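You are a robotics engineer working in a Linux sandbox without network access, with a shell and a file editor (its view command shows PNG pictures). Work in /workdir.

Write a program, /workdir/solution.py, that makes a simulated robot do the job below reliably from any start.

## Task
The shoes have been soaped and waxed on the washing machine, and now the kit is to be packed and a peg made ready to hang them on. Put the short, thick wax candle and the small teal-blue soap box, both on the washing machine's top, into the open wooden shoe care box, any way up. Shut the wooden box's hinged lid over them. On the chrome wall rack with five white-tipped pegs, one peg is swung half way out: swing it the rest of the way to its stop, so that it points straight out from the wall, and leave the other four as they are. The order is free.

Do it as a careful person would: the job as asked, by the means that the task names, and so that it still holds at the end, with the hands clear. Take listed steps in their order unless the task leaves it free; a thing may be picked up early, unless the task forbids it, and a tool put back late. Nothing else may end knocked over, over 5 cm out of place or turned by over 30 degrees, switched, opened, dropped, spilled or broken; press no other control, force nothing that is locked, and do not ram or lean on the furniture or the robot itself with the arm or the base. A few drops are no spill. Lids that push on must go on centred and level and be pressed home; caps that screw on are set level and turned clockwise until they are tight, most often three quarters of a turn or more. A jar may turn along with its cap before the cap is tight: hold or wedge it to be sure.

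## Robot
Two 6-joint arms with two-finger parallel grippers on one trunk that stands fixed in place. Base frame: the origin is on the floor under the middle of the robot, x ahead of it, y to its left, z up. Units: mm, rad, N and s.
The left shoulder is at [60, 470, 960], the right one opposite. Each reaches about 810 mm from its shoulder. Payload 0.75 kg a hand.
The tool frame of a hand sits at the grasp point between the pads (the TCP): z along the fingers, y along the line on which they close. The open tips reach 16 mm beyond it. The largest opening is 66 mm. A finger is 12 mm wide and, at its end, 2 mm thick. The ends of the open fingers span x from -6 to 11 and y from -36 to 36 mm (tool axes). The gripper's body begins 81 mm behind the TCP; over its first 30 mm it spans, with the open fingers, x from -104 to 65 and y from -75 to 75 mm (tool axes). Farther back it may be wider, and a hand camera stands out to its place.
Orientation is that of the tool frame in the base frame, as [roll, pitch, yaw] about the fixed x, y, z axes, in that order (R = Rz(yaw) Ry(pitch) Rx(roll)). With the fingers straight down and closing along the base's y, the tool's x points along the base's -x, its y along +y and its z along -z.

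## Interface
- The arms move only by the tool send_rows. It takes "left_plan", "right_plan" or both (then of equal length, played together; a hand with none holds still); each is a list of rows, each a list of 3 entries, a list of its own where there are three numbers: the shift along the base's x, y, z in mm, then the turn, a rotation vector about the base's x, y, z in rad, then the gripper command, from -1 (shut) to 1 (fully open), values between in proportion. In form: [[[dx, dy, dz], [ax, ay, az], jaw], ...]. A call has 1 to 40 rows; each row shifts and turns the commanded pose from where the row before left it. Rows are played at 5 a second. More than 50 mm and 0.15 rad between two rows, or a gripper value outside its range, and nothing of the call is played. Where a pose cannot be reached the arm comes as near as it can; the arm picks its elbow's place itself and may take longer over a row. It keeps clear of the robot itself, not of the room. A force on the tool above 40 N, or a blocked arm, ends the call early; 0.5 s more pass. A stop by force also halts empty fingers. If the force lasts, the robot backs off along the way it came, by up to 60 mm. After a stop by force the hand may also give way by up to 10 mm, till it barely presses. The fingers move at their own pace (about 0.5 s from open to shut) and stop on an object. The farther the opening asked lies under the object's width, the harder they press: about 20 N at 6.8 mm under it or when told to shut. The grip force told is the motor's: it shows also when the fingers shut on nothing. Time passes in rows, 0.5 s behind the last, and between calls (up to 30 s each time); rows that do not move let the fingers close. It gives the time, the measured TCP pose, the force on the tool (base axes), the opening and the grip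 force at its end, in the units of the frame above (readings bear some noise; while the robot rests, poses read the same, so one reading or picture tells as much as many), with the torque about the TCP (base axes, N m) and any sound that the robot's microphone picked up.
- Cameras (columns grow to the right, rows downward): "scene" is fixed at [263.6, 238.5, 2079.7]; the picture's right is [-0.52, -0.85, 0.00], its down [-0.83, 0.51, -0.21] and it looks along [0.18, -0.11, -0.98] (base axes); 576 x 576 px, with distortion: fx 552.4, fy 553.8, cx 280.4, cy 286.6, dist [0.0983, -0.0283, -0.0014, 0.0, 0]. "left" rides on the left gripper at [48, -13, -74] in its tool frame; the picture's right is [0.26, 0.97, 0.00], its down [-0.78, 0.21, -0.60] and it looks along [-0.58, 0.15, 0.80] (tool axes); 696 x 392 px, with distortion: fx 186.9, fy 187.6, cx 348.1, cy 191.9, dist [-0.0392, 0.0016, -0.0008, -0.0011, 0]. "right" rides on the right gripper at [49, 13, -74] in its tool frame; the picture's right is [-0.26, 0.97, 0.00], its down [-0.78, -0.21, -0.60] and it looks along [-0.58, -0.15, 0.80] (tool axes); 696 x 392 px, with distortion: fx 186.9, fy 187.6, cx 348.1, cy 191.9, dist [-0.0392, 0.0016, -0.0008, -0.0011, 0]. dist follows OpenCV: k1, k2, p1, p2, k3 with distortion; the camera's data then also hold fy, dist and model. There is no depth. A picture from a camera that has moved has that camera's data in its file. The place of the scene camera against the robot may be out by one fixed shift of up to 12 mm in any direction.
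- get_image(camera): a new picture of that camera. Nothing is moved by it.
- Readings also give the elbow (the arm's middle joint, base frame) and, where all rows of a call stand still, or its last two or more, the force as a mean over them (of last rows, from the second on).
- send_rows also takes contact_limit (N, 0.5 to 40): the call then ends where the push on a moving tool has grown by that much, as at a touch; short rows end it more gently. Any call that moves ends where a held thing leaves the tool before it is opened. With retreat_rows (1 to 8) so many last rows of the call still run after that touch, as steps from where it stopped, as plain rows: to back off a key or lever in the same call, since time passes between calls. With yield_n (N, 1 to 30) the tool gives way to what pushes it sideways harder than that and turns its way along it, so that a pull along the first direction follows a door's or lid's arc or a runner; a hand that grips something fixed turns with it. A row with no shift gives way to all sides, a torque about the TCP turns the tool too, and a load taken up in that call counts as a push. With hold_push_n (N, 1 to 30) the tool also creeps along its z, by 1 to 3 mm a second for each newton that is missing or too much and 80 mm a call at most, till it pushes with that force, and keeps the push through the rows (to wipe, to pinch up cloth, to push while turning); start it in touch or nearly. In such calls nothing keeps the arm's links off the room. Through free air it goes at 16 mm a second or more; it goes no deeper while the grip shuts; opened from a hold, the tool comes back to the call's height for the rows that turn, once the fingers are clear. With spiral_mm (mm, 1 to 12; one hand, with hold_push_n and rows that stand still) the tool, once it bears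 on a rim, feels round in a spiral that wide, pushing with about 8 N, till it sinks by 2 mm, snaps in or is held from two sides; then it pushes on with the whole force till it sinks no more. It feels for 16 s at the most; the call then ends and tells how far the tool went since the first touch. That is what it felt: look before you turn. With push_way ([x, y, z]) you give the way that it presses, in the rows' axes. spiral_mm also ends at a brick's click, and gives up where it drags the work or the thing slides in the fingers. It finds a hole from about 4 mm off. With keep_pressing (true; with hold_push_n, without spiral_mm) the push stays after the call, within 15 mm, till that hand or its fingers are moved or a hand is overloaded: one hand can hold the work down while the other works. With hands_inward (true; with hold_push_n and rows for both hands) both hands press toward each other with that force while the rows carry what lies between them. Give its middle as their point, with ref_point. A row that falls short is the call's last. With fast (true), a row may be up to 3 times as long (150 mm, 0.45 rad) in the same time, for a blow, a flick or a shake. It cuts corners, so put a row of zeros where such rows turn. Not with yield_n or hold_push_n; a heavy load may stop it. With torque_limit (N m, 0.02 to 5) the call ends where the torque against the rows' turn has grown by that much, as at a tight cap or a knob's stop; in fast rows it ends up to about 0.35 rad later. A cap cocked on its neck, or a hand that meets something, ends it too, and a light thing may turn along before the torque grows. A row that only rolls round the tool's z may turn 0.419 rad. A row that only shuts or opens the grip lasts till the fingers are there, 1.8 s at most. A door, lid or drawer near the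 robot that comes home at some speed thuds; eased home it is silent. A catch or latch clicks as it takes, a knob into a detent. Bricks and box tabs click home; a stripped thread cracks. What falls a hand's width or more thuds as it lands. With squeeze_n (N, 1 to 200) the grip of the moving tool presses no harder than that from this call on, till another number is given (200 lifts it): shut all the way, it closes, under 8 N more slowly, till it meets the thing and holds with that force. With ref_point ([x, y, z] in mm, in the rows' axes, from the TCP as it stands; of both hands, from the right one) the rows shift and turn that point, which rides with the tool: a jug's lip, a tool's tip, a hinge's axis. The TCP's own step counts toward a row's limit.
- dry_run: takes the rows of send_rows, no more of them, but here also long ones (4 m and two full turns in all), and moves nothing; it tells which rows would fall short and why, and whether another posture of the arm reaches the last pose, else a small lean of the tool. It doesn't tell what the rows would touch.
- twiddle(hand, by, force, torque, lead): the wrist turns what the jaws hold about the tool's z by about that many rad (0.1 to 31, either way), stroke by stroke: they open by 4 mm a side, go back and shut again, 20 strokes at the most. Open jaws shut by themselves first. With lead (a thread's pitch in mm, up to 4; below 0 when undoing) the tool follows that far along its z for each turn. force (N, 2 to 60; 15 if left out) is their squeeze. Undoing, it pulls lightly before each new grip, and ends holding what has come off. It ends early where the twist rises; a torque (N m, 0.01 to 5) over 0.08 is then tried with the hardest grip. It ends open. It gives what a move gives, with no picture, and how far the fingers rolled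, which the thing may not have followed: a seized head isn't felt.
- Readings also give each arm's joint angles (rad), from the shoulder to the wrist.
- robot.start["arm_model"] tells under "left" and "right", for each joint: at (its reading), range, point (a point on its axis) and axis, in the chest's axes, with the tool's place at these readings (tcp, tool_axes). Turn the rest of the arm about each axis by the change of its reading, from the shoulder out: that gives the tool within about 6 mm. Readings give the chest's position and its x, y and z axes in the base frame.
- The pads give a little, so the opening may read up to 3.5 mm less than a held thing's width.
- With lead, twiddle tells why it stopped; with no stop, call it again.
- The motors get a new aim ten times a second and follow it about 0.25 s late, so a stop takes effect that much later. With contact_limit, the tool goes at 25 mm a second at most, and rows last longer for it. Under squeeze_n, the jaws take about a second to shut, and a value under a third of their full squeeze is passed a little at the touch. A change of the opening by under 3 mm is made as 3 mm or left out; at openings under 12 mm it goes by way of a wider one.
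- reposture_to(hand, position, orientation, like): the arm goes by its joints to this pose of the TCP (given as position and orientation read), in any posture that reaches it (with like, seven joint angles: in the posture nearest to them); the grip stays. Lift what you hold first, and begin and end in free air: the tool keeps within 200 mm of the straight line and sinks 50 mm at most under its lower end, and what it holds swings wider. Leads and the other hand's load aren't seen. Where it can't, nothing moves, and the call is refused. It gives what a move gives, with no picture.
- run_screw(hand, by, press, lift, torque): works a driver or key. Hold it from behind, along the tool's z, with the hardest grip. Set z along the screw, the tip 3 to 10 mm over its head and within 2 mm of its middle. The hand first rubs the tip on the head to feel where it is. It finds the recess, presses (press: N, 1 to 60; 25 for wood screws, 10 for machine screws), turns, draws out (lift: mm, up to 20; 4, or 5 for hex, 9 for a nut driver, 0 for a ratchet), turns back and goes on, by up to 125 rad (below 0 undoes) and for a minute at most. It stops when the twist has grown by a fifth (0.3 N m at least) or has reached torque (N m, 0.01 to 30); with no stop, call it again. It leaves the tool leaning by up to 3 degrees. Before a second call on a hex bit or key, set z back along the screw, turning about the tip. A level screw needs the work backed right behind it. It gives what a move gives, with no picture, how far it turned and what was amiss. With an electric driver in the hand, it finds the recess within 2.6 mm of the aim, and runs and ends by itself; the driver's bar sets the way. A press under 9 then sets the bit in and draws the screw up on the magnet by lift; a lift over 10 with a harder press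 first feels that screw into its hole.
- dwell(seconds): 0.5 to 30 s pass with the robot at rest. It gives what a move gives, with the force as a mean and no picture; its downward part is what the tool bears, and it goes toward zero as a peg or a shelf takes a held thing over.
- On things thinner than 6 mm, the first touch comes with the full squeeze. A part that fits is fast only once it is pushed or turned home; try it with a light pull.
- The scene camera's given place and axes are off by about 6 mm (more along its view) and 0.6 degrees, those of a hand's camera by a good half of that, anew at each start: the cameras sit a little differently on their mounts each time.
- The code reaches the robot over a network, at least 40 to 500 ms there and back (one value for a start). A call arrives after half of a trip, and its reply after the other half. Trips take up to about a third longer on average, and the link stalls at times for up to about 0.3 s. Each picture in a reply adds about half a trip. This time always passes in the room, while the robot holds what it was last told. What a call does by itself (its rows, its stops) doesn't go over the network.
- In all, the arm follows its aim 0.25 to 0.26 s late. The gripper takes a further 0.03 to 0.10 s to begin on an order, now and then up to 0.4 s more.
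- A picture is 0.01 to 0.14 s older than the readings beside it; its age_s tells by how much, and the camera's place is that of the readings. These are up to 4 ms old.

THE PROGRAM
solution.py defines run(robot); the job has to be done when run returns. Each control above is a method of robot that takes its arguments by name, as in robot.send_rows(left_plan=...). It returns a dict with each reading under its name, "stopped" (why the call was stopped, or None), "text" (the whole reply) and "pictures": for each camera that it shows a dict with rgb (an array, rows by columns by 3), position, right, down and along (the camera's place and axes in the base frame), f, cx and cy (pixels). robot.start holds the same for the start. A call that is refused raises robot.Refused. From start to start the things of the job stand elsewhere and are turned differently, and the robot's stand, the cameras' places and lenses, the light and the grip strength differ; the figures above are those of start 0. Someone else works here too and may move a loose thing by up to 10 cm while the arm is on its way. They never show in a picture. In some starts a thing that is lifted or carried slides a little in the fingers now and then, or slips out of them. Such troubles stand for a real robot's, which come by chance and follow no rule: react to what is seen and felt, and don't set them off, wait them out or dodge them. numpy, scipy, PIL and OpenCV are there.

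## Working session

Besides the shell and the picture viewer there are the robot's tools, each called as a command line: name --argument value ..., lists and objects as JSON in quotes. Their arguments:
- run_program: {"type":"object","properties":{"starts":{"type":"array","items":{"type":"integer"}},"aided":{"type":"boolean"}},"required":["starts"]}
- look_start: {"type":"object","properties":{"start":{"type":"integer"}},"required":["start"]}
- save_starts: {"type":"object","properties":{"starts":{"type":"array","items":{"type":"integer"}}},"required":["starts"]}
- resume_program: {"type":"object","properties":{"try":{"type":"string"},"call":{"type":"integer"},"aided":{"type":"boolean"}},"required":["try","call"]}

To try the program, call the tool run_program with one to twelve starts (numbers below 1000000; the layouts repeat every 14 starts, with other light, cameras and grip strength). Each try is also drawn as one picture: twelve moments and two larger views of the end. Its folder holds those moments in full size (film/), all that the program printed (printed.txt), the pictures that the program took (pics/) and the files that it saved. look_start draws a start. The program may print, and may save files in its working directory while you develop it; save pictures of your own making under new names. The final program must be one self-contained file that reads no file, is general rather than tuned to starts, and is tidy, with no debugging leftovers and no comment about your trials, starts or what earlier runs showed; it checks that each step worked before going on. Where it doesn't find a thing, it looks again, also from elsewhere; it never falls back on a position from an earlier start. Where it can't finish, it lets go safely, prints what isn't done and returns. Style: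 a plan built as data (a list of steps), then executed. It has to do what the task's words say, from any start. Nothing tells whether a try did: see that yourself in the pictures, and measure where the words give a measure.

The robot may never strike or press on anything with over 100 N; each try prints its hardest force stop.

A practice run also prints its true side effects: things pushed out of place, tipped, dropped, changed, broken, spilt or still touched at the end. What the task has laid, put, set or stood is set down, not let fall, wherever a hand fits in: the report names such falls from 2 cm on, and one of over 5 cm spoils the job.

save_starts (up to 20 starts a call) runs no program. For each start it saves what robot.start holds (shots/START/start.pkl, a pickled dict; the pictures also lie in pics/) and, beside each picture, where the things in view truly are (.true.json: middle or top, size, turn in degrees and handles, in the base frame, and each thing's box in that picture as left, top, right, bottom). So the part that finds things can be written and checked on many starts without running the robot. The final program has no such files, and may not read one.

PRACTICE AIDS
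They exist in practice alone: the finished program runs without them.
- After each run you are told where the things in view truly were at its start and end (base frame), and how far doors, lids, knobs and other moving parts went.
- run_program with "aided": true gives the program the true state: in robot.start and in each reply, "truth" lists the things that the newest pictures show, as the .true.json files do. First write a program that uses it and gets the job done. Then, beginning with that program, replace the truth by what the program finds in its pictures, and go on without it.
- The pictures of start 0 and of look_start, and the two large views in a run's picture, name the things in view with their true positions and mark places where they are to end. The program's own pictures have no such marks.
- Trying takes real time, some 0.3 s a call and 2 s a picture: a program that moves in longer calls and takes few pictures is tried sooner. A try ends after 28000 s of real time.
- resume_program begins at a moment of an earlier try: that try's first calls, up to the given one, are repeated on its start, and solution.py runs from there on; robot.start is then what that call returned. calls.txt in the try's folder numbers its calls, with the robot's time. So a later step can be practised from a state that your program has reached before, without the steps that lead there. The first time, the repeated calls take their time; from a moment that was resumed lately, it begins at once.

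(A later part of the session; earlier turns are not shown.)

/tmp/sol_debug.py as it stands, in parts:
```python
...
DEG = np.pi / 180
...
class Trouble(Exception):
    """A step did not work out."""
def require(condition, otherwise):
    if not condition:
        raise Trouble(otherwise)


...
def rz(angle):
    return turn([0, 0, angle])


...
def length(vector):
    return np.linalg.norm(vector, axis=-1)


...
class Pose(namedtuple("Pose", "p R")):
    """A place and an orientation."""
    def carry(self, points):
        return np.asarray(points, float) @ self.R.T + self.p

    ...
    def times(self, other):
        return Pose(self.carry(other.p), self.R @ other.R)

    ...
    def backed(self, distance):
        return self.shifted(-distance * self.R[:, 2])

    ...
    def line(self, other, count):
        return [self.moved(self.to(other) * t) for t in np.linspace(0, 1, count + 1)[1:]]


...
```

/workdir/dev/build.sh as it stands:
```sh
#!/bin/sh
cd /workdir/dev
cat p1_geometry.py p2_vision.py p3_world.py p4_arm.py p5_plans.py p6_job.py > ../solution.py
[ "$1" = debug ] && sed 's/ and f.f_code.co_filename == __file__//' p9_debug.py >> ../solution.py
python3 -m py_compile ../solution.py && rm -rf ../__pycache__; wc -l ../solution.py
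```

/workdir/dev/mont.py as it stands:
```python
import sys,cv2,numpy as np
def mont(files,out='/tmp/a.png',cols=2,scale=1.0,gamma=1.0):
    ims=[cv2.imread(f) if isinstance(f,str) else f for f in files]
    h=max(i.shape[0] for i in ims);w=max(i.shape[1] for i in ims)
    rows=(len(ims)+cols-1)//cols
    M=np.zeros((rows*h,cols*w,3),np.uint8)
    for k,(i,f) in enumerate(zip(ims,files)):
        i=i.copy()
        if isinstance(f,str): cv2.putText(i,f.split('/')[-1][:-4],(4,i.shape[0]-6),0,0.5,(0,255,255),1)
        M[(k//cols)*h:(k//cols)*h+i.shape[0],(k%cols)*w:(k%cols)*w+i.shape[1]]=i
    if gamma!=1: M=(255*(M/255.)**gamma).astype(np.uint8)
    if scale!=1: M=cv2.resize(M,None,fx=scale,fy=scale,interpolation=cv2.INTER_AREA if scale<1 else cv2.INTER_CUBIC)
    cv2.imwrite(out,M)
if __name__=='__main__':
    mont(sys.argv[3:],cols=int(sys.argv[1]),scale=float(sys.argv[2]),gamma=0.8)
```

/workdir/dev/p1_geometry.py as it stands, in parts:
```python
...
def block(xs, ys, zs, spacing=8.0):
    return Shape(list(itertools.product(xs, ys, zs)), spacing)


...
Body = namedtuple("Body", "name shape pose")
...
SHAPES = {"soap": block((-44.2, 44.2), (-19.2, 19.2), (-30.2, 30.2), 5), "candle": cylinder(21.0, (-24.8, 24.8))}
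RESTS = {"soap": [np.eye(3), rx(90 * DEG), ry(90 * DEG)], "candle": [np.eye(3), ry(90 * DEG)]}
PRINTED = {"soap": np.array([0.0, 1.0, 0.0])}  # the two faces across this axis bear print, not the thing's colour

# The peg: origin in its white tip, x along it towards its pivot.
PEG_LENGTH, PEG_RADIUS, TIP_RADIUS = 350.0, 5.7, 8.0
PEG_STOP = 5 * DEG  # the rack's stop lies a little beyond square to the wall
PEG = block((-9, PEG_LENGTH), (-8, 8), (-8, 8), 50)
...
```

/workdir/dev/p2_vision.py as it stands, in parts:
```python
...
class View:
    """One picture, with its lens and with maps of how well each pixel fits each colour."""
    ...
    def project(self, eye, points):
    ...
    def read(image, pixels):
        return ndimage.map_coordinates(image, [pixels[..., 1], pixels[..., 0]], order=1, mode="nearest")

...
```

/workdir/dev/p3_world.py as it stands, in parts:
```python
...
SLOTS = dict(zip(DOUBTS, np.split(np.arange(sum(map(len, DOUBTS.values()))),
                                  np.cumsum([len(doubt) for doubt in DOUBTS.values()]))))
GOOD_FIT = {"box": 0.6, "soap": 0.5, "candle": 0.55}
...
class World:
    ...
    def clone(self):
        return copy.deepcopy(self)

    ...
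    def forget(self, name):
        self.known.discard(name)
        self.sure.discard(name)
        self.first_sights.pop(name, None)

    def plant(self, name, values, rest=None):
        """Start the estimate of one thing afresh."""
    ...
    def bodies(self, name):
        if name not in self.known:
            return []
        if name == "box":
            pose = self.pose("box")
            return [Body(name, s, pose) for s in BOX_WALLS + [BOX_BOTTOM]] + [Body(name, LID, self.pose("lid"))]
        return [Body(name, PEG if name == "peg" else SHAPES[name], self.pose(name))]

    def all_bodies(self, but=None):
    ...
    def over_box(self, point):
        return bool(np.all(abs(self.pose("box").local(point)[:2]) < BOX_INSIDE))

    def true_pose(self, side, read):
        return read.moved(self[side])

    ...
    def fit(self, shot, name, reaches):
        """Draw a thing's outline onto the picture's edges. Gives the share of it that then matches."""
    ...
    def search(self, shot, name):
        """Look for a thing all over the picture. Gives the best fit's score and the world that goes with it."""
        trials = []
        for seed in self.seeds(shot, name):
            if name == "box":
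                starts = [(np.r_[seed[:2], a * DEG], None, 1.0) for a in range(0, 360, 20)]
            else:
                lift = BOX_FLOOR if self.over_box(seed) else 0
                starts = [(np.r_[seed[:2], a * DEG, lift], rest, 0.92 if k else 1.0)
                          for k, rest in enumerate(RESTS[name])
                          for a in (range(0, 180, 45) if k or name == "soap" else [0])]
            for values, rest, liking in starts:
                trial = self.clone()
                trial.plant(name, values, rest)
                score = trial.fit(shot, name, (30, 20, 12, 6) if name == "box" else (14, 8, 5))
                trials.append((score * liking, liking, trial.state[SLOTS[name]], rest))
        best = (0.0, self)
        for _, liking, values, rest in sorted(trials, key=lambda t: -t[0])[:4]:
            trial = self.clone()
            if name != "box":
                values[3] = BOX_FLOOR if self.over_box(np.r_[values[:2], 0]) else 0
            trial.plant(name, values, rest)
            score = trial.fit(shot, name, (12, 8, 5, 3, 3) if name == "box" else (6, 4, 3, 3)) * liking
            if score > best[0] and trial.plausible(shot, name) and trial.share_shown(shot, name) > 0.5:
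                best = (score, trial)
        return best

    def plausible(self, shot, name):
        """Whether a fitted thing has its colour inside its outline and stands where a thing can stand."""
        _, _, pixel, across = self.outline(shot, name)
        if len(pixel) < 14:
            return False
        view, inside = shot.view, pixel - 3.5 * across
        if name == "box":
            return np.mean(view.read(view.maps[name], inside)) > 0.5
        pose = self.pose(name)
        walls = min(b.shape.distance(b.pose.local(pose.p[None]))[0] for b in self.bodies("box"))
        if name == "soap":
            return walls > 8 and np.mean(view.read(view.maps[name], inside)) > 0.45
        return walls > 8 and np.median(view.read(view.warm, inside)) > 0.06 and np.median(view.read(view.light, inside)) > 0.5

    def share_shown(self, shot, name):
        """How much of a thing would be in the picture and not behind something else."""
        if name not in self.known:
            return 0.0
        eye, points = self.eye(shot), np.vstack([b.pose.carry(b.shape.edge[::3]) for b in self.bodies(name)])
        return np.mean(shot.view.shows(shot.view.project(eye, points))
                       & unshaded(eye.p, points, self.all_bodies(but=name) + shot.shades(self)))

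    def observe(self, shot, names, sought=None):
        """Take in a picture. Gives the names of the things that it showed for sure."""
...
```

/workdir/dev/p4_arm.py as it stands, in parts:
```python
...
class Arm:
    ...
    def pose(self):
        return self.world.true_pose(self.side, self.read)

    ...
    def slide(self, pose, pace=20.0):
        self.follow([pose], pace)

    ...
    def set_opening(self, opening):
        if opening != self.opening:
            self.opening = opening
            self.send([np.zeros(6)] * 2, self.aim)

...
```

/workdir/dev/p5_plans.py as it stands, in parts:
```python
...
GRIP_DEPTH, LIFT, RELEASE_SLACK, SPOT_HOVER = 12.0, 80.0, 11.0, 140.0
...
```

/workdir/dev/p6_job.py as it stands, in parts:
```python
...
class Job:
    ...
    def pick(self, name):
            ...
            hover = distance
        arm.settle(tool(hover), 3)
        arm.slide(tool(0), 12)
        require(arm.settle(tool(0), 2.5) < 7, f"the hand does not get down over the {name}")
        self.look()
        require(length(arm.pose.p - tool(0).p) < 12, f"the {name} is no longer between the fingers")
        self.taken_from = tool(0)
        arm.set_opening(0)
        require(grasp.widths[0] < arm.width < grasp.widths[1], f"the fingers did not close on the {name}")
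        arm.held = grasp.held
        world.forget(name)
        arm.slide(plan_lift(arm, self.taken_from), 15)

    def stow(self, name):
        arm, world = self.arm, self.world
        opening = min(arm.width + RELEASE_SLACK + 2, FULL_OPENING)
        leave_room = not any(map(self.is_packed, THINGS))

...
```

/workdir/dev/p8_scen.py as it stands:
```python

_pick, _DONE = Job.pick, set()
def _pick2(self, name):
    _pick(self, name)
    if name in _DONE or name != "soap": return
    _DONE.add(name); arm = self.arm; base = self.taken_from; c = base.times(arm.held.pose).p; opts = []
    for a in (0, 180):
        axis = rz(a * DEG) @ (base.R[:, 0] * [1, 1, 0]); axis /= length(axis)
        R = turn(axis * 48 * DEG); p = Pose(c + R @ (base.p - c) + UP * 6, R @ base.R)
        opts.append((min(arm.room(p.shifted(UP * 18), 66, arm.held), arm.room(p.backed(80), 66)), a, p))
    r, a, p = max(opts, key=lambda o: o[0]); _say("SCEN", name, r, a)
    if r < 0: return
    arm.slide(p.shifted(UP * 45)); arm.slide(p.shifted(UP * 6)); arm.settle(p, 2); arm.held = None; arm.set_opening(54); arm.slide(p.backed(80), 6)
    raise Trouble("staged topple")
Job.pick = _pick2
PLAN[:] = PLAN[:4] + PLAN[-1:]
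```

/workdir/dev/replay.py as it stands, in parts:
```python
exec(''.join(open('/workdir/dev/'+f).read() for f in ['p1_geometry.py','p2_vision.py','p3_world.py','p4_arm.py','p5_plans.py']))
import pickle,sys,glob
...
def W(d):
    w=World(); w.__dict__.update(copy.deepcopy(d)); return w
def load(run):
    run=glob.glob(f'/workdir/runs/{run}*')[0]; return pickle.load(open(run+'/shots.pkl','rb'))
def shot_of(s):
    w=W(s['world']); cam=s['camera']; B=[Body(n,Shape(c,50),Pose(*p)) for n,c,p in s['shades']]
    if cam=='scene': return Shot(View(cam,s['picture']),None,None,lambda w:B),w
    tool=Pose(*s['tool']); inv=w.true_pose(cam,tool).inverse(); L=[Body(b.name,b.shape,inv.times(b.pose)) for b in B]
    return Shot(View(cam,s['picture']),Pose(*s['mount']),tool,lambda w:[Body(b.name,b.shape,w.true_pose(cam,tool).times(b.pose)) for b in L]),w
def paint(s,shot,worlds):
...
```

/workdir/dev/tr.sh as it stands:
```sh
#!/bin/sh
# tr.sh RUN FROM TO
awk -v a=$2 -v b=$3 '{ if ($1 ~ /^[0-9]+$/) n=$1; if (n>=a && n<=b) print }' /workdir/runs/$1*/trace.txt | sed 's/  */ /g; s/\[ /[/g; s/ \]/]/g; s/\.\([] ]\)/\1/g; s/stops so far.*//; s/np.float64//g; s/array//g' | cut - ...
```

run_program --starts '[1,2,9]' --aided true

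```text
start 1: the program ran to its end; ended at 106 s after 70 calls; force stops 0; side effects: none; picture: runs/018_start1/film.png
truly, at the start (base frame, mm): pillar candle middle [319.0, 379.0, 875.0], turned 157.0 degrees; shoe care box middle [397.0, 220.0, 910.0], turned 180.0 degrees; laundry soap box middle [508.0, 383.0, 880.0], turned 41.0 degrees; shoe care box lid middle [397.0, 125.0, 1046.0], turned to 100.0 degrees (shut 0.0, open 100.0); second towel arm middle [704.0, 56.0, 1165.0], turned to 45.0 degrees (shut 0.0, open 95.0); floor rag middle [420.0, 549.0, 862.0], its own corners [[423.0, 576.0, 853.0], [490.0, 458.0, 853.0], [287.0, 563.0, 855.0], [466.0, 669.0, 856.0]], 55% lying open; washing machine program dial middle [256.0, 435.0, 776.0], turned to 0.0 degrees (shut 0.0, open 315.0); washing machine soap drawer middle [347.0, 616.0, 770.0], slid to 0.0 (shut 0.0, open 200.0)
truly, at the end (base frame, mm): pillar candle middle [359.0, 251.0, 881.0], turned -171.0 degrees; shoe care box middle [397.0, 220.0, 910.0], turned -180.0 degrees; laundry soap box middle [446.0, 226.0, 886.0], turned 88.0 degrees; shoe care box lid middle [397.0, 125.0, 1046.0], turned to 100.0 degrees (shut 0.0, open 100.0); second towel arm middle [704.0, 56.0, 1165.0], turned to 45.0 degrees (shut 0.0, open 95.0); floor rag middle [420.0, 549.0, 862.0], its own corners [[423.0, 576.0, 853.0], [490.0, 458.0, 853.0], [287.0, 563.0, 855.0], [466.0, 669.0, 856.0]], 55% lying open; washing machine program dial middle [256.0, 435.0, 776.0], turned to 0.0 degrees (shut 0.0, open 315.0); washing powder bag middle [677.0, 580.0, 955.0], turned -90.0 degrees
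truly, parts that move: shoe care box lid turns from 0 (shut) to 100 (open) degrees: 100 at the start, 100 to 100 on the way, 100 at the end; second towel arm turns from 0 (shut) to 95 (open) degrees: 45 at the start, 45 to 45 on the way, 45 at the end; washing machine program dial turns from 0 (shut) to 315 (open) degrees: 0 at the start, 0 to 0 on the way, 0 at the end; washing machine soap drawer slides from 0 (shut) to 200 (open) mm: 0 at the start, 0 to 0 on the way, 0 at the end; lowest towel arm turns from 0 (shut) to 95 (open) degrees: 0 at the start, 0 to 0 on the way, 0 at the end; middle towel arm turns from 0 (shut) to 95 (open) degrees: 0 at the start, 0 to 0 on the way, 0 at the end; fourth towel arm turns from 0 (shut) to 95 (open) degrees: 0 at the start, 0 to 0 on the way, 0 at the end
Trouble: the thing slipped out of the fingers.
  at call 18
All done.

start 2: the program ran to its end; ended at 110 s after 56 calls; force stops 0; side effects: none; picture: runs/018_start2/film.png
truly, at the start (base frame, mm): pillar candle middle [408.0, 277.0, 875.0], turned -21.0 degrees; shoe care box middle [420.0, 140.0, 910.0], turned 180.0 degrees; laundry soap box middle [561.0, 295.0, 880.0], turned 106.0 degrees; shoe care box lid middle [420.0, 45.0, 1046.0], turned to 100.0 degrees (shut 0.0, open 100.0); second towel arm middle [704.0, 6.0, 1165.0], turned to 45.0 degrees (shut 0.0, open 95.0); floor rag middle [420.0, 499.0, 862.0], its own corners [[423.0, 526.0, 853.0], [490.0, 408.0, 853.0], [287.0, 513.0, 855.0], [466.0, 619.0, 856.0]], 55% lying open; spark button middle [640.0, -490.0, 1230.0], slid to -0.0 (shut 0.0, open 3.0); water heater knob middle [630.0, -360.0, 1230.0], turned to 0.0 degrees (shut 0.0, open 130.0); washing machine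 program dial middle [256.0, 385.0, 776.0], turned to 0.0 degrees (shut 0.0, open 315.0); washing machine soap drawer middle [347.0, 566.0, 770.0], slid to 0.0 (shut 0.0, open 200.0)
truly, at the end (base frame, mm): pillar candle middle [367.0, 149.0, 881.0], turned -22.0 degrees; shoe care box middle [420.0, 140.0, 910.0], turned -180.0 degrees; laundry soap box middle [466.0, 133.0, 886.0], turned 174.0 degrees; shoe care box lid middle [420.0, 45.0, 1046.0], turned to 100.0 degrees (shut 0.0, open 100.0); second towel arm middle [704.0, 6.0, 1165.0], turned to 45.0 degrees (shut 0.0, open 95.0); floor rag middle [420.0, 499.0, 862.0], its own corners [[423.0, 526.0, 853.0], [490.0, 408.0, 853.0], [287.0, 513.0, 855.0], [466.0, 619.0, 856.0]], 55% lying open; spark button middle [640.0, -490.0, 1230.0], slid to -0.0 (shut 0.0, open 3.0); water heater knob middle [630.0, -360.0, 1230.0], turned to 0.0 degrees (shut 0.0, open 130.0); washing machine program dial middle [256.0, 385.0, 776.0], turned to 0.0 degrees (shut 0.0, open 315.0); washing machine soap drawer middle [347.0, 566.0, 770.0], slid to 0.0 (shut 0.0, open 200.0)
truly, parts that move: shoe care box lid turns from 0 (shut) to 100 (open) degrees: 100 at the start, 100 to 100 on the way, 100 at the end; second towel arm turns from 0 (shut) to 95 (open) degrees: 45 at the start, 45 to 45 on the way, 45 at the end; spark button slides from 0 (shut) to 3 (open) mm: -0 at the start, -0 to -0 on the way, -0 at the end; water heater knob turns from 0 (shut) to 130 (open) degrees: 0 at the start, 0 to 0 on the way, 0 at the end; washing machine program dial turns from 0 (shut) to 315 (open) degrees: 0 at the start, 0 to 0 on the way, 0 at the end; washing machine soap drawer slides from 0 (shut) to 200 (open) mm: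 0 at the start, 0 to 0 on the way, 0 at the end; lowest towel arm turns from 0 (shut) to 95 (open) degrees: 0 at the start, 0 to 0 on the way, 0 at the end; middle towel arm turns from 0 (shut) to 95 (open) degrees: 0 at the start, 0 to 0 on the way, 0 at the end
All done.

start 9: the program ran to its end; ended at 172 s after 131 calls; force stops 0; side effects: none; picture: runs/018_start9/film.png
truly, at the start (base frame, mm): pillar candle middle [319.0, 322.0, 875.0], turned 22.0 degrees; shoe care box middle [420.0, 186.0, 910.0], turned -180.0 degrees; laundry soap box middle [430.0, 362.0, 880.0], turned -155.0 degrees; shoe care box lid middle [420.0, 91.0, 1046.0], turned to 100.0 degrees (shut 0.0, open 100.0); second towel arm middle [704.0, 56.0, 1165.0], turned to 45.0 degrees (shut 0.0, open 95.0); floor rag middle [420.0, 549.0, 862.0], its own corners [[423.0, 576.0, 853.0], [490.0, 458.0, 853.0], [287.0, 563.0, 855.0], [466.0, 669.0, 856.0]], 55% lying open; spark button middle [640.0, -440.0, 1230.0], slid to -0.0 (shut 0.0, open 3.0); water heater knob middle [630.0, -310.0, 1230.0], turned to 0.0 degrees (shut 0.0, open 130.0); washing machine program dial middle [256.0, 435.0, 776.0], turned to 0.0 degrees (shut 0.0, open 315.0); washing machine soap drawer middle [347.0, 616.0, 770.0], slid to 0.0 (shut 0.0, open 200.0)
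truly, at the end (base frame, mm): pillar candle middle [446.0, 220.0, 881.0], turned 51.0 degrees; shoe care box middle [420.0, 186.0, 910.0], turned 180.0 degrees; laundry soap box middle [423.0, 385.0, 870.0], turned -154.0 degrees; shoe care box lid middle [420.0, 91.0, 1046.0], turned to 100.0 degrees (shut 0.0, open 100.0); second towel arm middle [704.0, 56.0, 1165.0], turned to 45.0 degrees (shut 0.0, open 95.0); floor rag middle [420.0, 549.0, 862.0], its own corners [[423.0, 576.0, 853.0], [490.0, 458.0, 853.0], [287.0, 563.0, 855.0], [466.0, 669.0, 856.0]], 55% lying open; spark button middle [640.0, -440.0, 1230.0], slid to -0.0 (shut 0.0, open 3.0); water heater knob middle [630.0, -310.0, 1230.0], turned to 0.0 degrees (shut 0.0, open 130.0); washing machine program dial middle [256.0, 435.0, 776.0], turned to 0.0 degrees (shut 0.0, open 315.0)
truly, parts that move: shoe care box lid turns from 0 (shut) to 100 (open) degrees: 100 at the start, 100 to 100 on the way, 100 at the end; second towel arm turns from 0 (shut) to 95 (open) degrees: 45 at the start, 45 to 45 on the way, 45 at the end; spark button slides from 0 (shut) to 3 (open) mm: -0 at the start, -0 to -0 on the way, -0 at the end; water heater knob turns from 0 (shut) to 130 (open) degrees: 0 at the start, 0 to 0 on the way, 0 at the end; washing machine program dial turns from 0 (shut) to 315 (open) degrees: 0 at the start, 0 to 0 on the way, 0 at the end; washing machine soap drawer slides from 0 (shut) to 200 (open) mm: 0 at the start, 0 to 0 on the way, 0 at the end; lowest towel arm turns from 0 (shut) to 95 (open) degrees: 0 at the start, 0 to 0 on the way, 0 at the end; middle towel arm turns from 0 (shut) to 95 (open) degrees: 0 at the start, 0 to 0 on the way, 0 at the end
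Trouble: staged topple.
  at call 21
Trouble: the fingers did not close on the soap.
  at call 45
Trouble: the fingers did not close on the soap.
  at call 59
Trouble: the fingers did not close on the soap.
  at call 72
Trouble: the fingers did not close on the soap.
  at call 86
Trouble: the fingers did not close on the soap.
  at call 99
Not done: put the soap box into the wooden box.
```

```bash
cd /workdir/dev; grep -H SCEN ../runs/018*/trace.txt; ./tr.sh 018_start9 20 60; python3 replay.py 018_start9 23 24 26 28 38 44
```

```text
../runs/018_start1/trace.txt:SCEN soap 20.06648935933515 0
../runs/018_start2/trace.txt:SCEN soap -4.163893495385224 180
../runs/018_start9/trace.txt:SCEN soap 20.5981826010659 0
20 t28 l set_opening<_pick2 2 [427 377 898] lag [0 0.3 -0] [-0.2 0 0.1] F [1 2 -1] w 53.6 
21 t32 l _pick2<pack 16 [399 429 939] lag [-2.2 -1.6 -12.1] [-0.8 1.8 0] F [1 -1 -11] w 53.6 
TROUBLE in pack ('soap',)
22 t33 l set_opening<recover 2 [399 429 939] lag [-1.1 -0.7 -6] [-0.4 0.9 0] F [1 1 0] w 65.6 
23 LOOK left top849 lid99 box+0.65[-2.3 -4.5] soap+0.85[-2.7 -1.3]LYING candle-0.00[-2.2 0.6] cpu6
24 t36 l travel<pick 10 [423 386 960] lag [-0.8 1.4 3.3] [-0.2 -0.4 -0.7] F [-14 4 -4] w 65.6 
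25 LOOK left top849 lid99 box-0.82[-2.3 -4.5] soap-0.65[-2.7 -1.3]LYING candle-0.00[-2.2 0.6] cpu6
26 LOOK scene top849 lid100 box+0.88[-3 -2.4] soap-0.52[-2.7 -0.6]LYING candle+0.76[-2.7 -1.8] cpu7
27 t41 l travel<lookouts 11 [329 348 1209] lag [9.2 -1.8 -6] [0.4 1.5 0.3] F [2 0 -8] w 65.6 
28 LOOK left top849 lid100 box+0.96[-3.5 -2.2] soap-0.72[-25.2 20.3]LYING candle-0.00[-3.1 -1.7] cpu8
29 t43 l travel<lookouts 6 [302 257 1242] lag [2.4 -3.1 1.8] [1 -0.2 -0.1] F [9 -7 12] w 65.6 
30 LOOK left top849 lid100 box+0.94[-1.5 -2.2] soap-0.74[1.3 -2.2]LYING candle-0.00[-2.5 -1.7] cpu8
31 t47 l travel<lookouts 14 [397 330 1164] lag [-3.4 0.5 4.3] [-1.2 0.9 -0.1] F [-16 6 -14] w 65.6 
32 LOOK left top849 lid100 box+0.93[-2.4 -0.1] soap-0.00[0.4 -0.8]LYING candle+0.71[-3.6 0.1] cpu9
33 t50 l travel<lookouts 10 [360 223 1192] lag [0.1 2.8 2.4] [-0 -0.2 -0.2] F [-9 8 -10] w 65.6 
34 LOOK left top849 lid100 box+0.90[-0.2 -0.6] soap-0.67[-1 4.3]LYING candle+0.70[0.6 -1.4] cpu9
35 t53 l travel<lookouts 8 [382 399 1076] lag [1.4 -1.3 -4.6] [0.6 1 -0.5] F [16 -4 7] w 65.6 
36 LOOK left top849 lid100 box+0.88[-0.3 -1.7] soap+0.65[-12.6 -2.2]LYING candle+0.72[-1.6 -1.5] cpu10
37 t55 l travel<pick 6 [411 386 1015] lag [-3.3 1.6 7.4] [0.4 -0.9 0.1] F [2 0 7] w 65.6 
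38 LOOK left top849 lid100 box+0.89[-2.7 -1.7] soap+0.75[-13.7 -11.7]LYING candle-0.00[-2.9 -2.4] cpu10
39 t57 l settle<pick 3 [414 377 1007] lag [1 1.5 0.7] [0.1 -0.2 0.5] F [1 0 8] w 65.6 
40 t58 l pick<_pick2 5 [414 375 966] lag [1.7 0 0.5] [-0 -0.2 0.2] F [1 1 7] w 65.6 
41 LOOK left top848 lid100 box-0.82[-2.9 -1.7] soap+0.66[-13 -13.2]LYING candle-0.00[-3.1 -2.5] cpu10
42 t59 l settle<pick 2 [413 374 962] lag [-0.6 0.4 -2.2] [0.1 0.2 -0.3] F [3 -0 6] w 65.6 
43 t61 l pick<_pick2 6 [413 373 923] lag [-0.3 -0.2 -0.8] [0 0 -0.3] F [2 -1 7] w 65.6 
44 LOOK left top848 lid100 box-0.50[-2.9 -1.7] soap-0.40[-13 -13.2]LYING candle-0.00[-3.1 -2.5] cpu10
45 t63 l set_opening<pick 2 [413 374 921] lag [-0.1 0 -1.9] [0.1 0.2 -0.1] F [0 1 5] w 0.0 
TROUBLE in pack ('soap',)
46 t64 l set_opening<recover 2 [413 373 920] lag [-0.2 0 -2.1] [0.1 0.2 -0.1] F [3 -0 2] w 16.0 
47 t66 l withdraw<recover 5 [411 374 963] lag [-2.4 0.3 -16.9] [0.5 2.3 0.3] F [1 0 -11] w 16.0 
48 t67 l withdraw<travel 3 [411 373 984] lag [-0.7 -0.1 -8.6] [0.3 0.9 -0] F [2 1 -8] w 16.0 
49 t69 l set_opening<travel 2 [411 373 984] lag [-0.5 -0 -4.1] [0.1 0.5 -0] F [2 -1 2] w 66.0 
50 t70 l travel<pick 2 [413 372 1000] lag [-0.2 -1.3 -4] [0.3 0.8 -0.1] F [2 -1 -8] w 66.0 
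51 LOOK left top848 lid100 box-0.85[-3.2 -1.7] soap+0.79[-16.5 -14]LYING candle-0.00[-3.3 -2.5] cpu10
52 t72 l pick<_pick2 4 [411 372 966] lag [1.4 -0.4 2.9] [-0.3 -0.1 0.3] F [16 -4 2] w 66.0 
53 LOOK left top847 lid100 box+0.83[-3.2 -1.7] soap+0.72[-16.5 -13.7]LYING candle-0.00[-3.2 -2.6] cpu10
54 t73 l settle<pick 2 [410 373 964] lag [-0 -0.4 1.6] [0 -0.1 -0.4] F [15 -4 1] w 66.0 
55 t75 l pick<_pick2 6 [409 373 934] lag [-1 0.1 11.4] [-0.5 -2 -0.3] F [2 -1 7] w 66.0 
56 t76 l settle<pick 2 [407 374 919] lag [-3 0.7 -3.1] [0.2 0.4 0.2] F [-13 4 -2] w 66.0 
57 t76 l settle<pick 1 [410 374 921] lag [-0.3 0.8 -1.4] [0.1 0.3 0.2] F [-13 2 -1] w 66.0 
58 LOOK left top847 lid100 box-0.79[-3.2 -1.7] soap-0.37[-16.5 -13.7]LYING candle-0.00[-3.2 -2.6] cpu11
59 t78 l set_opening<pick 2 [411 374 921] lag [0.7 0.6 -0.3] [-0.1 0.1 0.1] F [-9 2 -2] w 0.0 
TROUBLE in pack ('soap',)
60 t80 l set_opening<recover 2 [411 374 921] lag [0.7 0.6 -0.4] [-0.1 0.1 0.1] F [3 -0 2] w 16.0 
```

View /tmp/a.png

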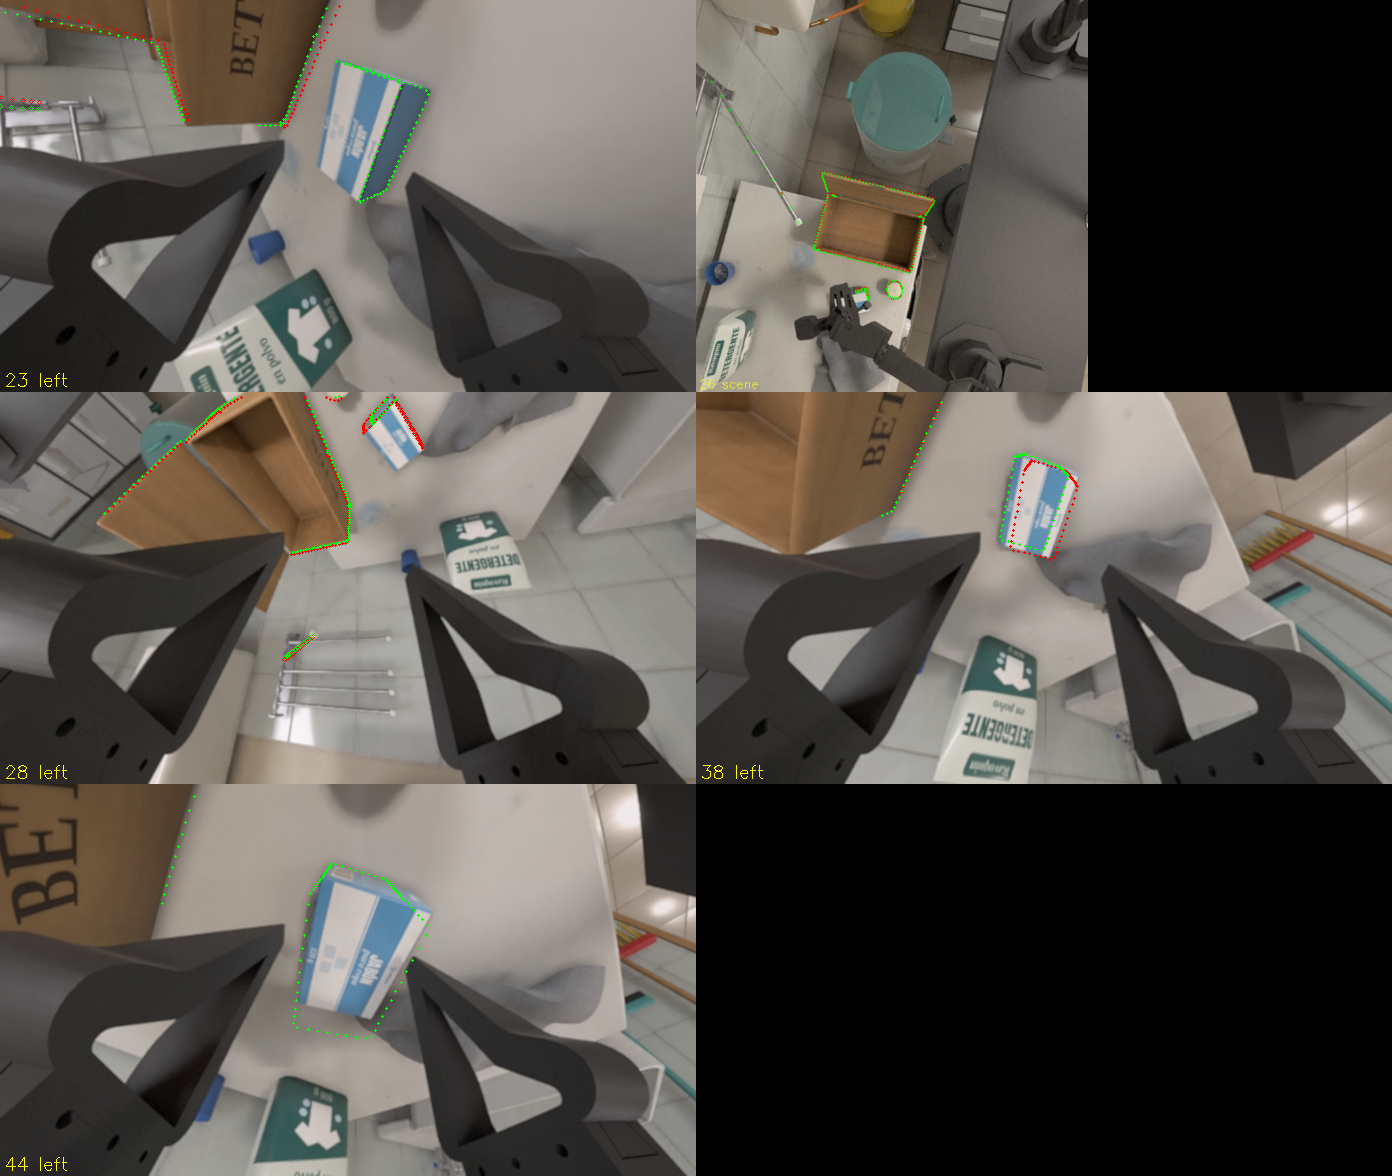

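```bash
cd /workdir/dev; cat > faces.py <<'E'
from replay import *
import os
ims=[]
for d in sorted(glob.glob('/workdir/runs/01[248]*')):
    S=pickle.load(open(d+'/shots.pkl','rb')); best={}
    for s in S:
        if s['camera']=='scene' or 'after' not in s or 'soap' not in s['after']['known']: continue
        w=W(s['after']); P=w.pose('soap'); t=s['truth'].get('laundry soap box')
        if t is None: continue
        tool=Pose(*s['tool']); eye=w.true_pose(s['camera'],tool).times(Pose(*s['mount']))
        if w.rests['soap'][2,2]<.5:
            if s['n']!=23 or '018_start9' not in d: continue
        elif P.R[:,0]@rz(t['yaw']*DEG)[:,0]<0: P=Pose(P.p,P.R@rz(np.pi))
        if w.over_box(P.p): continue
        for sg in(1,-1):
            v=eye.p-P.carry([0,sg*20,0]); q=(v@P.R[:,1]*sg)/length(v)**2
            if q>best.get(sg,(0.0011,))[0]: best[sg]=(q,s,eye,P)
    for sg,(q,s,eye,P) in best.items():
        view=View(s['camera'],s['picture']); z,x=np.mgrid[36:-36:-.4,-50:50:.4]
        px=view.project(eye,P.carry(np.c_[-sg*x.ravel(),np.full(x.size,sg*19.5),z.ravel()])).reshape(*x.shape,2).astype(np.float32)
        im=cv2.remap(np.ascontiguousarray(np.asarray(s['picture']['rgb'])[:,:,::-1]),px[...,0],px[...,1],cv2.INTER_CUBIC)
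        for k in range(-30,31,10): cv2.line(im,(0,int((36-k)/.4)),(10,int((36-k)/.4)),(0,0,255),1)
        cv2.putText(im,f"{os.path.basename(d)} {sg}",(14,12),0,0.45,(0,255,255),1); ims.append((q,sg,im))
ims=sum(([i[2] for i in sorted(ims,key=lambda i:-i[0]) if i[1]==sg][:5] for sg in(1,-1)),[])
mont(ims,cols=5)
E
python3 faces.py
```

```text
(no output)
```

View /tmp/a.png

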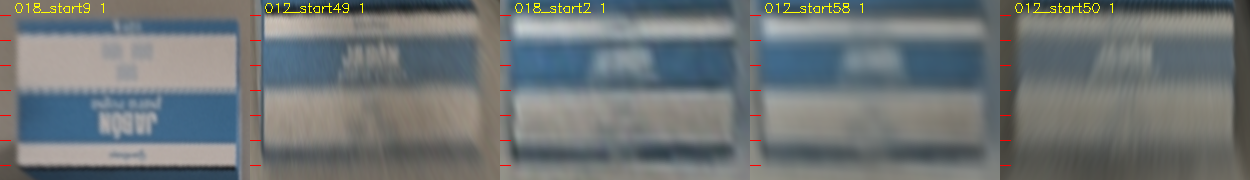

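```bash
cd /workdir/dev; sed -i "s/01\[248\]\*/01[0-48]*/; s/(0.0011,)/(0.0002,)/; s/if w.over_box(P.p): continue/if w.share_shown(shot_of(s)[0],'soap')<0.6: continue/; s/for sg in(1,-1)),\[\])/for sg in(-1,)),[])/; s/\[:5\] for/[:10] for/" faces.py; python3 faces.py
```

```text
(no output)
```

View /tmp/a.png

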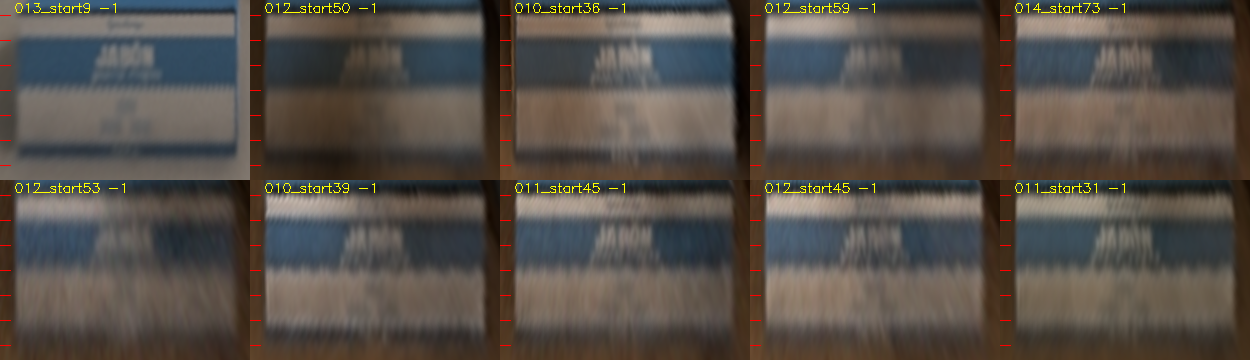

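```bash
cd /workdir/dev; cat > /tmp/e24.py <<'E'
def sub(f,old,new):
    p='/workdir/dev/'+f; s=open(p).read(); assert s.count(old)==1,(old,s.count(old)); open(p,'w').write(s.replace(old,new))
sub('p1_geometry.py','''not the thing's colour
''','''not the thing's colour
# The blue bands of that print, as they lie on top of a soap box that lies flat.
BANDS = [block((-44.2, 44.2), ys, (19.0, 19.5), 5) for ys in ((-21.0, -1.3), (22.7, 30.2))]
''')
sub('p3_world.py','''        return [Body(name, PEG if name == "peg" else SHAPES[name], self.pose(name))]
''','''        pose = self.pose(name)
        bands = BANDS if name == "soap" and pose.R[2, 1] > 0.5 else []
        return ([Body(name, PEG if name == "peg" else SHAPES[name], pose)]
                + [Body(name, band, Pose(pose.p, rz(self[name][2]))) for band in bands])
''')
sub('p3_world.py','''                          for k, rest in enumerate(RESTS[name])
                          for a in (range(0, 180, 45) if k or name == "soap" else [0])]
''','''                          for k, rest in enumerate(RESTS[name]) for a in range(0, HEADINGS[name][k], 45)]
''')
sub('p1_geometry.py','''PRINTED = {''','''HEADINGS = {"soap": [180, 360, 180], "candle": [1, 180]}  # the degrees after which each rest looks the same again
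PRINTED = {''')
E
python3 /tmp/e24.py
cat > flat.py <<'E'
from replay import *
S=load(sys.argv[1]); ims=[]; prev=None
for s in S:
    if not int(sys.argv[2])<=s['n']<=int(sys.argv[3]) or 'after' not in s: continue
    shot,w=shot_of(s); t=s['truth']['laundry soap box']; w.forget('soap'); w.observe(shot,['box'])
    sc,b=w.search(shot,'soap'); o=f"{s['n']} {s['camera']} search {sc:.2f}"
    if sc: o+=f" rest{abs(b.rests['soap'][2]).argmax()} {b['soap'][:2]-t['centre'][:2]} {b['soap'][2]/DEG%360:.0f}"
    if prev is not None:
        w.plant('soap',*prev); w.spread[SLOTS['soap'],SLOTS['soap']]=1; seen=w.observe(shot,['soap'],'soap')
        o+=f" | track {'soap' in seen} {w.clone().fit(shot,'soap',(3,)):.2f} rest{abs(w.rests['soap'][2]).argmax()} {w['soap'][:2]-t['centre'][:2]} {w['soap'][2]/DEG%360:.0f}"; b=w
    if 'soap' in b.known: prev=(b['soap'].copy(),b.rests['soap'])
    print(o)
    if str(s['n']) in sys.argv[4:]: ims.append(paint(s,shot,[b]))
if ims: mont(ims,cols=2)
E
python3 flat.py 018_start9 23 74 25 38 41 44
```

```text
23 left search 0.63 rest2 [-10.8  14.7] 25
25 left search 0.67 rest1 [-10.7  -6.2] 205 | track True 0.73 rest1 [-10.7  -6.2] 205
26 scene search 0.54 rest2 [  60.6 -519.5] 88 | track False 0.19 rest1 [-10.7  -6.2] 205
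28 left search 0.57 rest1 [ 0.8 -2.3] 205 | track False 0.62 rest1 [-2.4 -3.5] 205
30 left search 0.78 rest1 [ 1.7 -3. ] 205 | track False 0.85 rest1 [ 0.2 -3. ] 205
32 left search 0.86 rest1 [0.4 0. ] 206 | track False 0.94 rest1 [ 0.4 -0.9] 206
34 left search 0.59 rest1 [ 2.9 -0.2] 206 | track False 0.63 rest1 [ 1.8 -0.4] 207
36 left search 0.59 rest0 [-13.5  -2.4] 28 | track True 0.61 rest1 [ 0.4 -0.3] 206
38 left search 0.79 rest1 [-0.4 -0.8] 206 | track True 0.86 rest1 [-0.2 -0.7] 206
41 left search 0.47 rest1 [  7.3 -18.8] 26 | track True 0.85 rest1 [-1.4 -0. ] 206
44 left search 0.79 rest1 [-2.1  0.7] 206 | track True 0.86 rest1 [-1.8  0.5] 206
51 left search 0.81 rest1 [-5.1 -1.2] 206 | track True 0.88 rest1 [-4.2 -0.4] 206
53 left search 0.77 rest1 [-5.6  0.9] 206 | track True 0.83 rest1 [-5.2  0.5] 206
58 left search 0.41 rest0 [-25.   -4.4] 107 | track True 0.84 rest1 [-3.7  0.5] 205
65 left search 0.80 rest1 [-8.1 -0.8] 206 | track True 0.88 rest1 [-6.2 -0.4] 206
68 left search 0.42 rest0 [-31.3   6.6] 24 | track True 0.78 rest1 [-8.1  0.2] 205
71 left search 0.51 rest1 [-27.7 -11.2] 205 | track True 0.73 rest1 [-6.8 -0.9] 205
```

View /tmp/a.png

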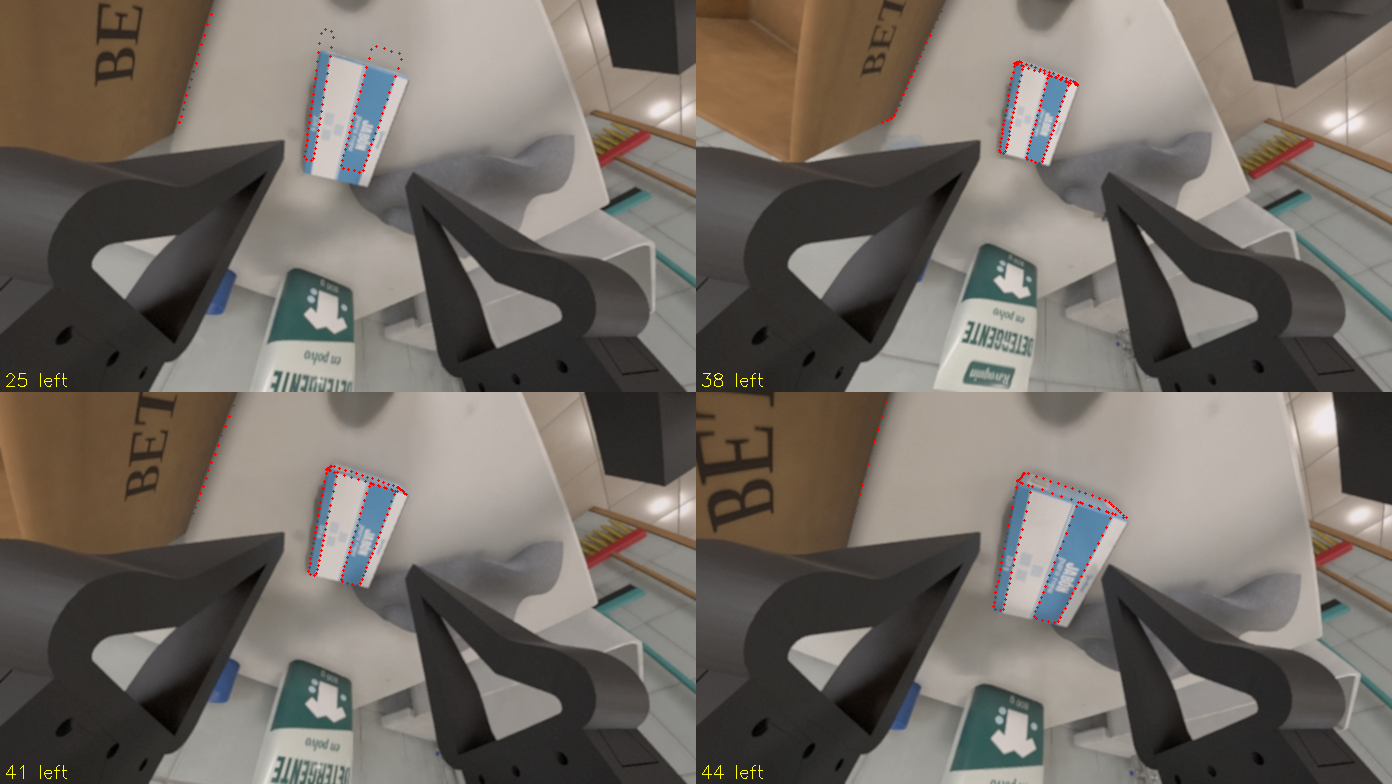

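```bash
cd /workdir/dev; cat > srch.py <<'E'
from replay import *
import os,time
R=[]; t0=time.time()
for d in sorted(glob.glob('/workdir/runs/014*')+glob.glob('/workdir/runs/012*'))[::2]:
    for s in pickle.load(open(d+'/shots.pkl','rb')):
        if 'after' not in s or s['n']>62 or s['n']%2: continue
        shot,_=shot_of(s); A=W(s['after'])
        if 'box' not in A.known or A['lid']<1: continue
        for n in('soap','candle'):
            if n not in A.sure or A.share_shown(shot,n)<.7: continue
            w=A.clone(); w.forget(n); sc,b=w.search(shot,n); near=length(A.pose(n).p-A.eye(shot).p)<300
            k='none' if sc<GOOD_FIT[n]+.08 else 'ok' if length(b[n][:2]-A[n][:2])<8 and b.rests[n][2,2]>.5 else 'wrong'
            R.append((n,'near' if near else 'far',k))
from collections import Counter
print(sorted(Counter(R).items()),time.time()-t0)
E
python3 srch.py > /tmp/s_old.txt 2>&1
cat > /tmp/e25.py <<'E'
def sub(f,old,new):
    p='/workdir/dev/'+f; s=open(p).read(); assert s.count(old)==1,(old,s.count(old)); open(p,'w').write(s.replace(old,new))
sub('p3_world.py','''            for values, rest, liking in starts:
                trial = self.clone()
                trial.plant(name, values, rest)
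                score = trial.fit(shot, name, (30, 20, 12, 6) if name == "box" else (14, 8, 5))
''','''            wide = round(24 * shot.view.focus[0] / length(seed - self.eye(shot).p))
            reaches = (30, 20, 12, 6) if name == "box" else (wide, wide) * (wide > 16) + (14, 8, 5)
            for values, rest, liking in starts:
                trial = self.clone()
                trial.plant(name, values, rest)
                score = trial.fit(shot, name, reaches)
''')
sub('p6_job.py','''        require(grasp.widths[0] < arm.width < grasp.widths[1], f"the fingers did not close on the {name}")
        arm.held = grasp.held
        world.forget(name)
''','''        world.forget(name)
        if not grasp.widths[0] < arm.width < grasp.widths[1]:
            arm.set_opening(grasp.opening)
            arm.slide(self.taken_from.backed(LIFT))
            raise Trouble(f"the fingers did not close on the {name}")
        arm.held = grasp.held
''')
E
python3 /tmp/e25.py; python3 srch.py > /tmp/s_new.txt 2>&1 & python3 flat.py 018_start9 23 74 | cut -d'|' -f1; wait; cat /tmp/s_old.txt /tmp/s_new.txt
```

```text
23 left search 0.85 rest1 [-2.7 -1.8] 205
25 left search 0.83 rest1 [-0.7 -0.8] 205 
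26 scene search 0.54 rest2 [  60.6 -519.5] 88 
28 left search 0.57 rest1 [ 0.8 -2.3] 205 
30 left search 0.78 rest1 [ 1.7 -3. ] 205 
32 left search 0.86 rest1 [0.4 0. ] 206 
34 left search 0.59 rest1 [ 2.9 -0.2] 206 
36 left search 0.59 rest0 [-13.4  -2.3] 28 
38 left search 0.79 rest1 [-0.4 -0.8] 206 
41 left search 0.78 rest1 [-1.8  0.3] 206 
44 left search 0.79 rest1 [-2.   0.7] 206 
51 left search 0.81 rest1 [-5.2 -1.3] 206 
53 left search 0.77 rest1 [-5.7  0.9] 206 
58 left search 0.77 rest1 [-3.   0.5] 206 
65 left search 0.80 rest1 [-8.  -0.8] 206 
68 left search 0.75 rest1 [-8.3  0.1] 205 
71 left search 0.65 rest1 [-6.2 -1.3] 205 
[(('candle', 'far', 'none'), 2), (('candle', 'far', 'ok'), 9), (('candle', 'near', 'none'), 2), (('candle', 'near', 'ok'), 13), (('soap', 'far', 'ok'), 4), (('soap', 'near', 'ok'), 23)] 23.929211378097534
[(('candle', 'far', 'none'), 2), (('candle', 'far', 'ok'), 9), (('candle', 'near', 'none'), 2), (('candle', 'near', 'ok'), 13), (('soap', 'far', 'ok'), 4), (('soap', 'near', 'ok'), 23)] 30.75425124168396
```

```bash
cd /workdir/dev; ./build.sh debug; cat p8_scen.py >> ../solution.py
```

```text
1586 ../solution.py
```

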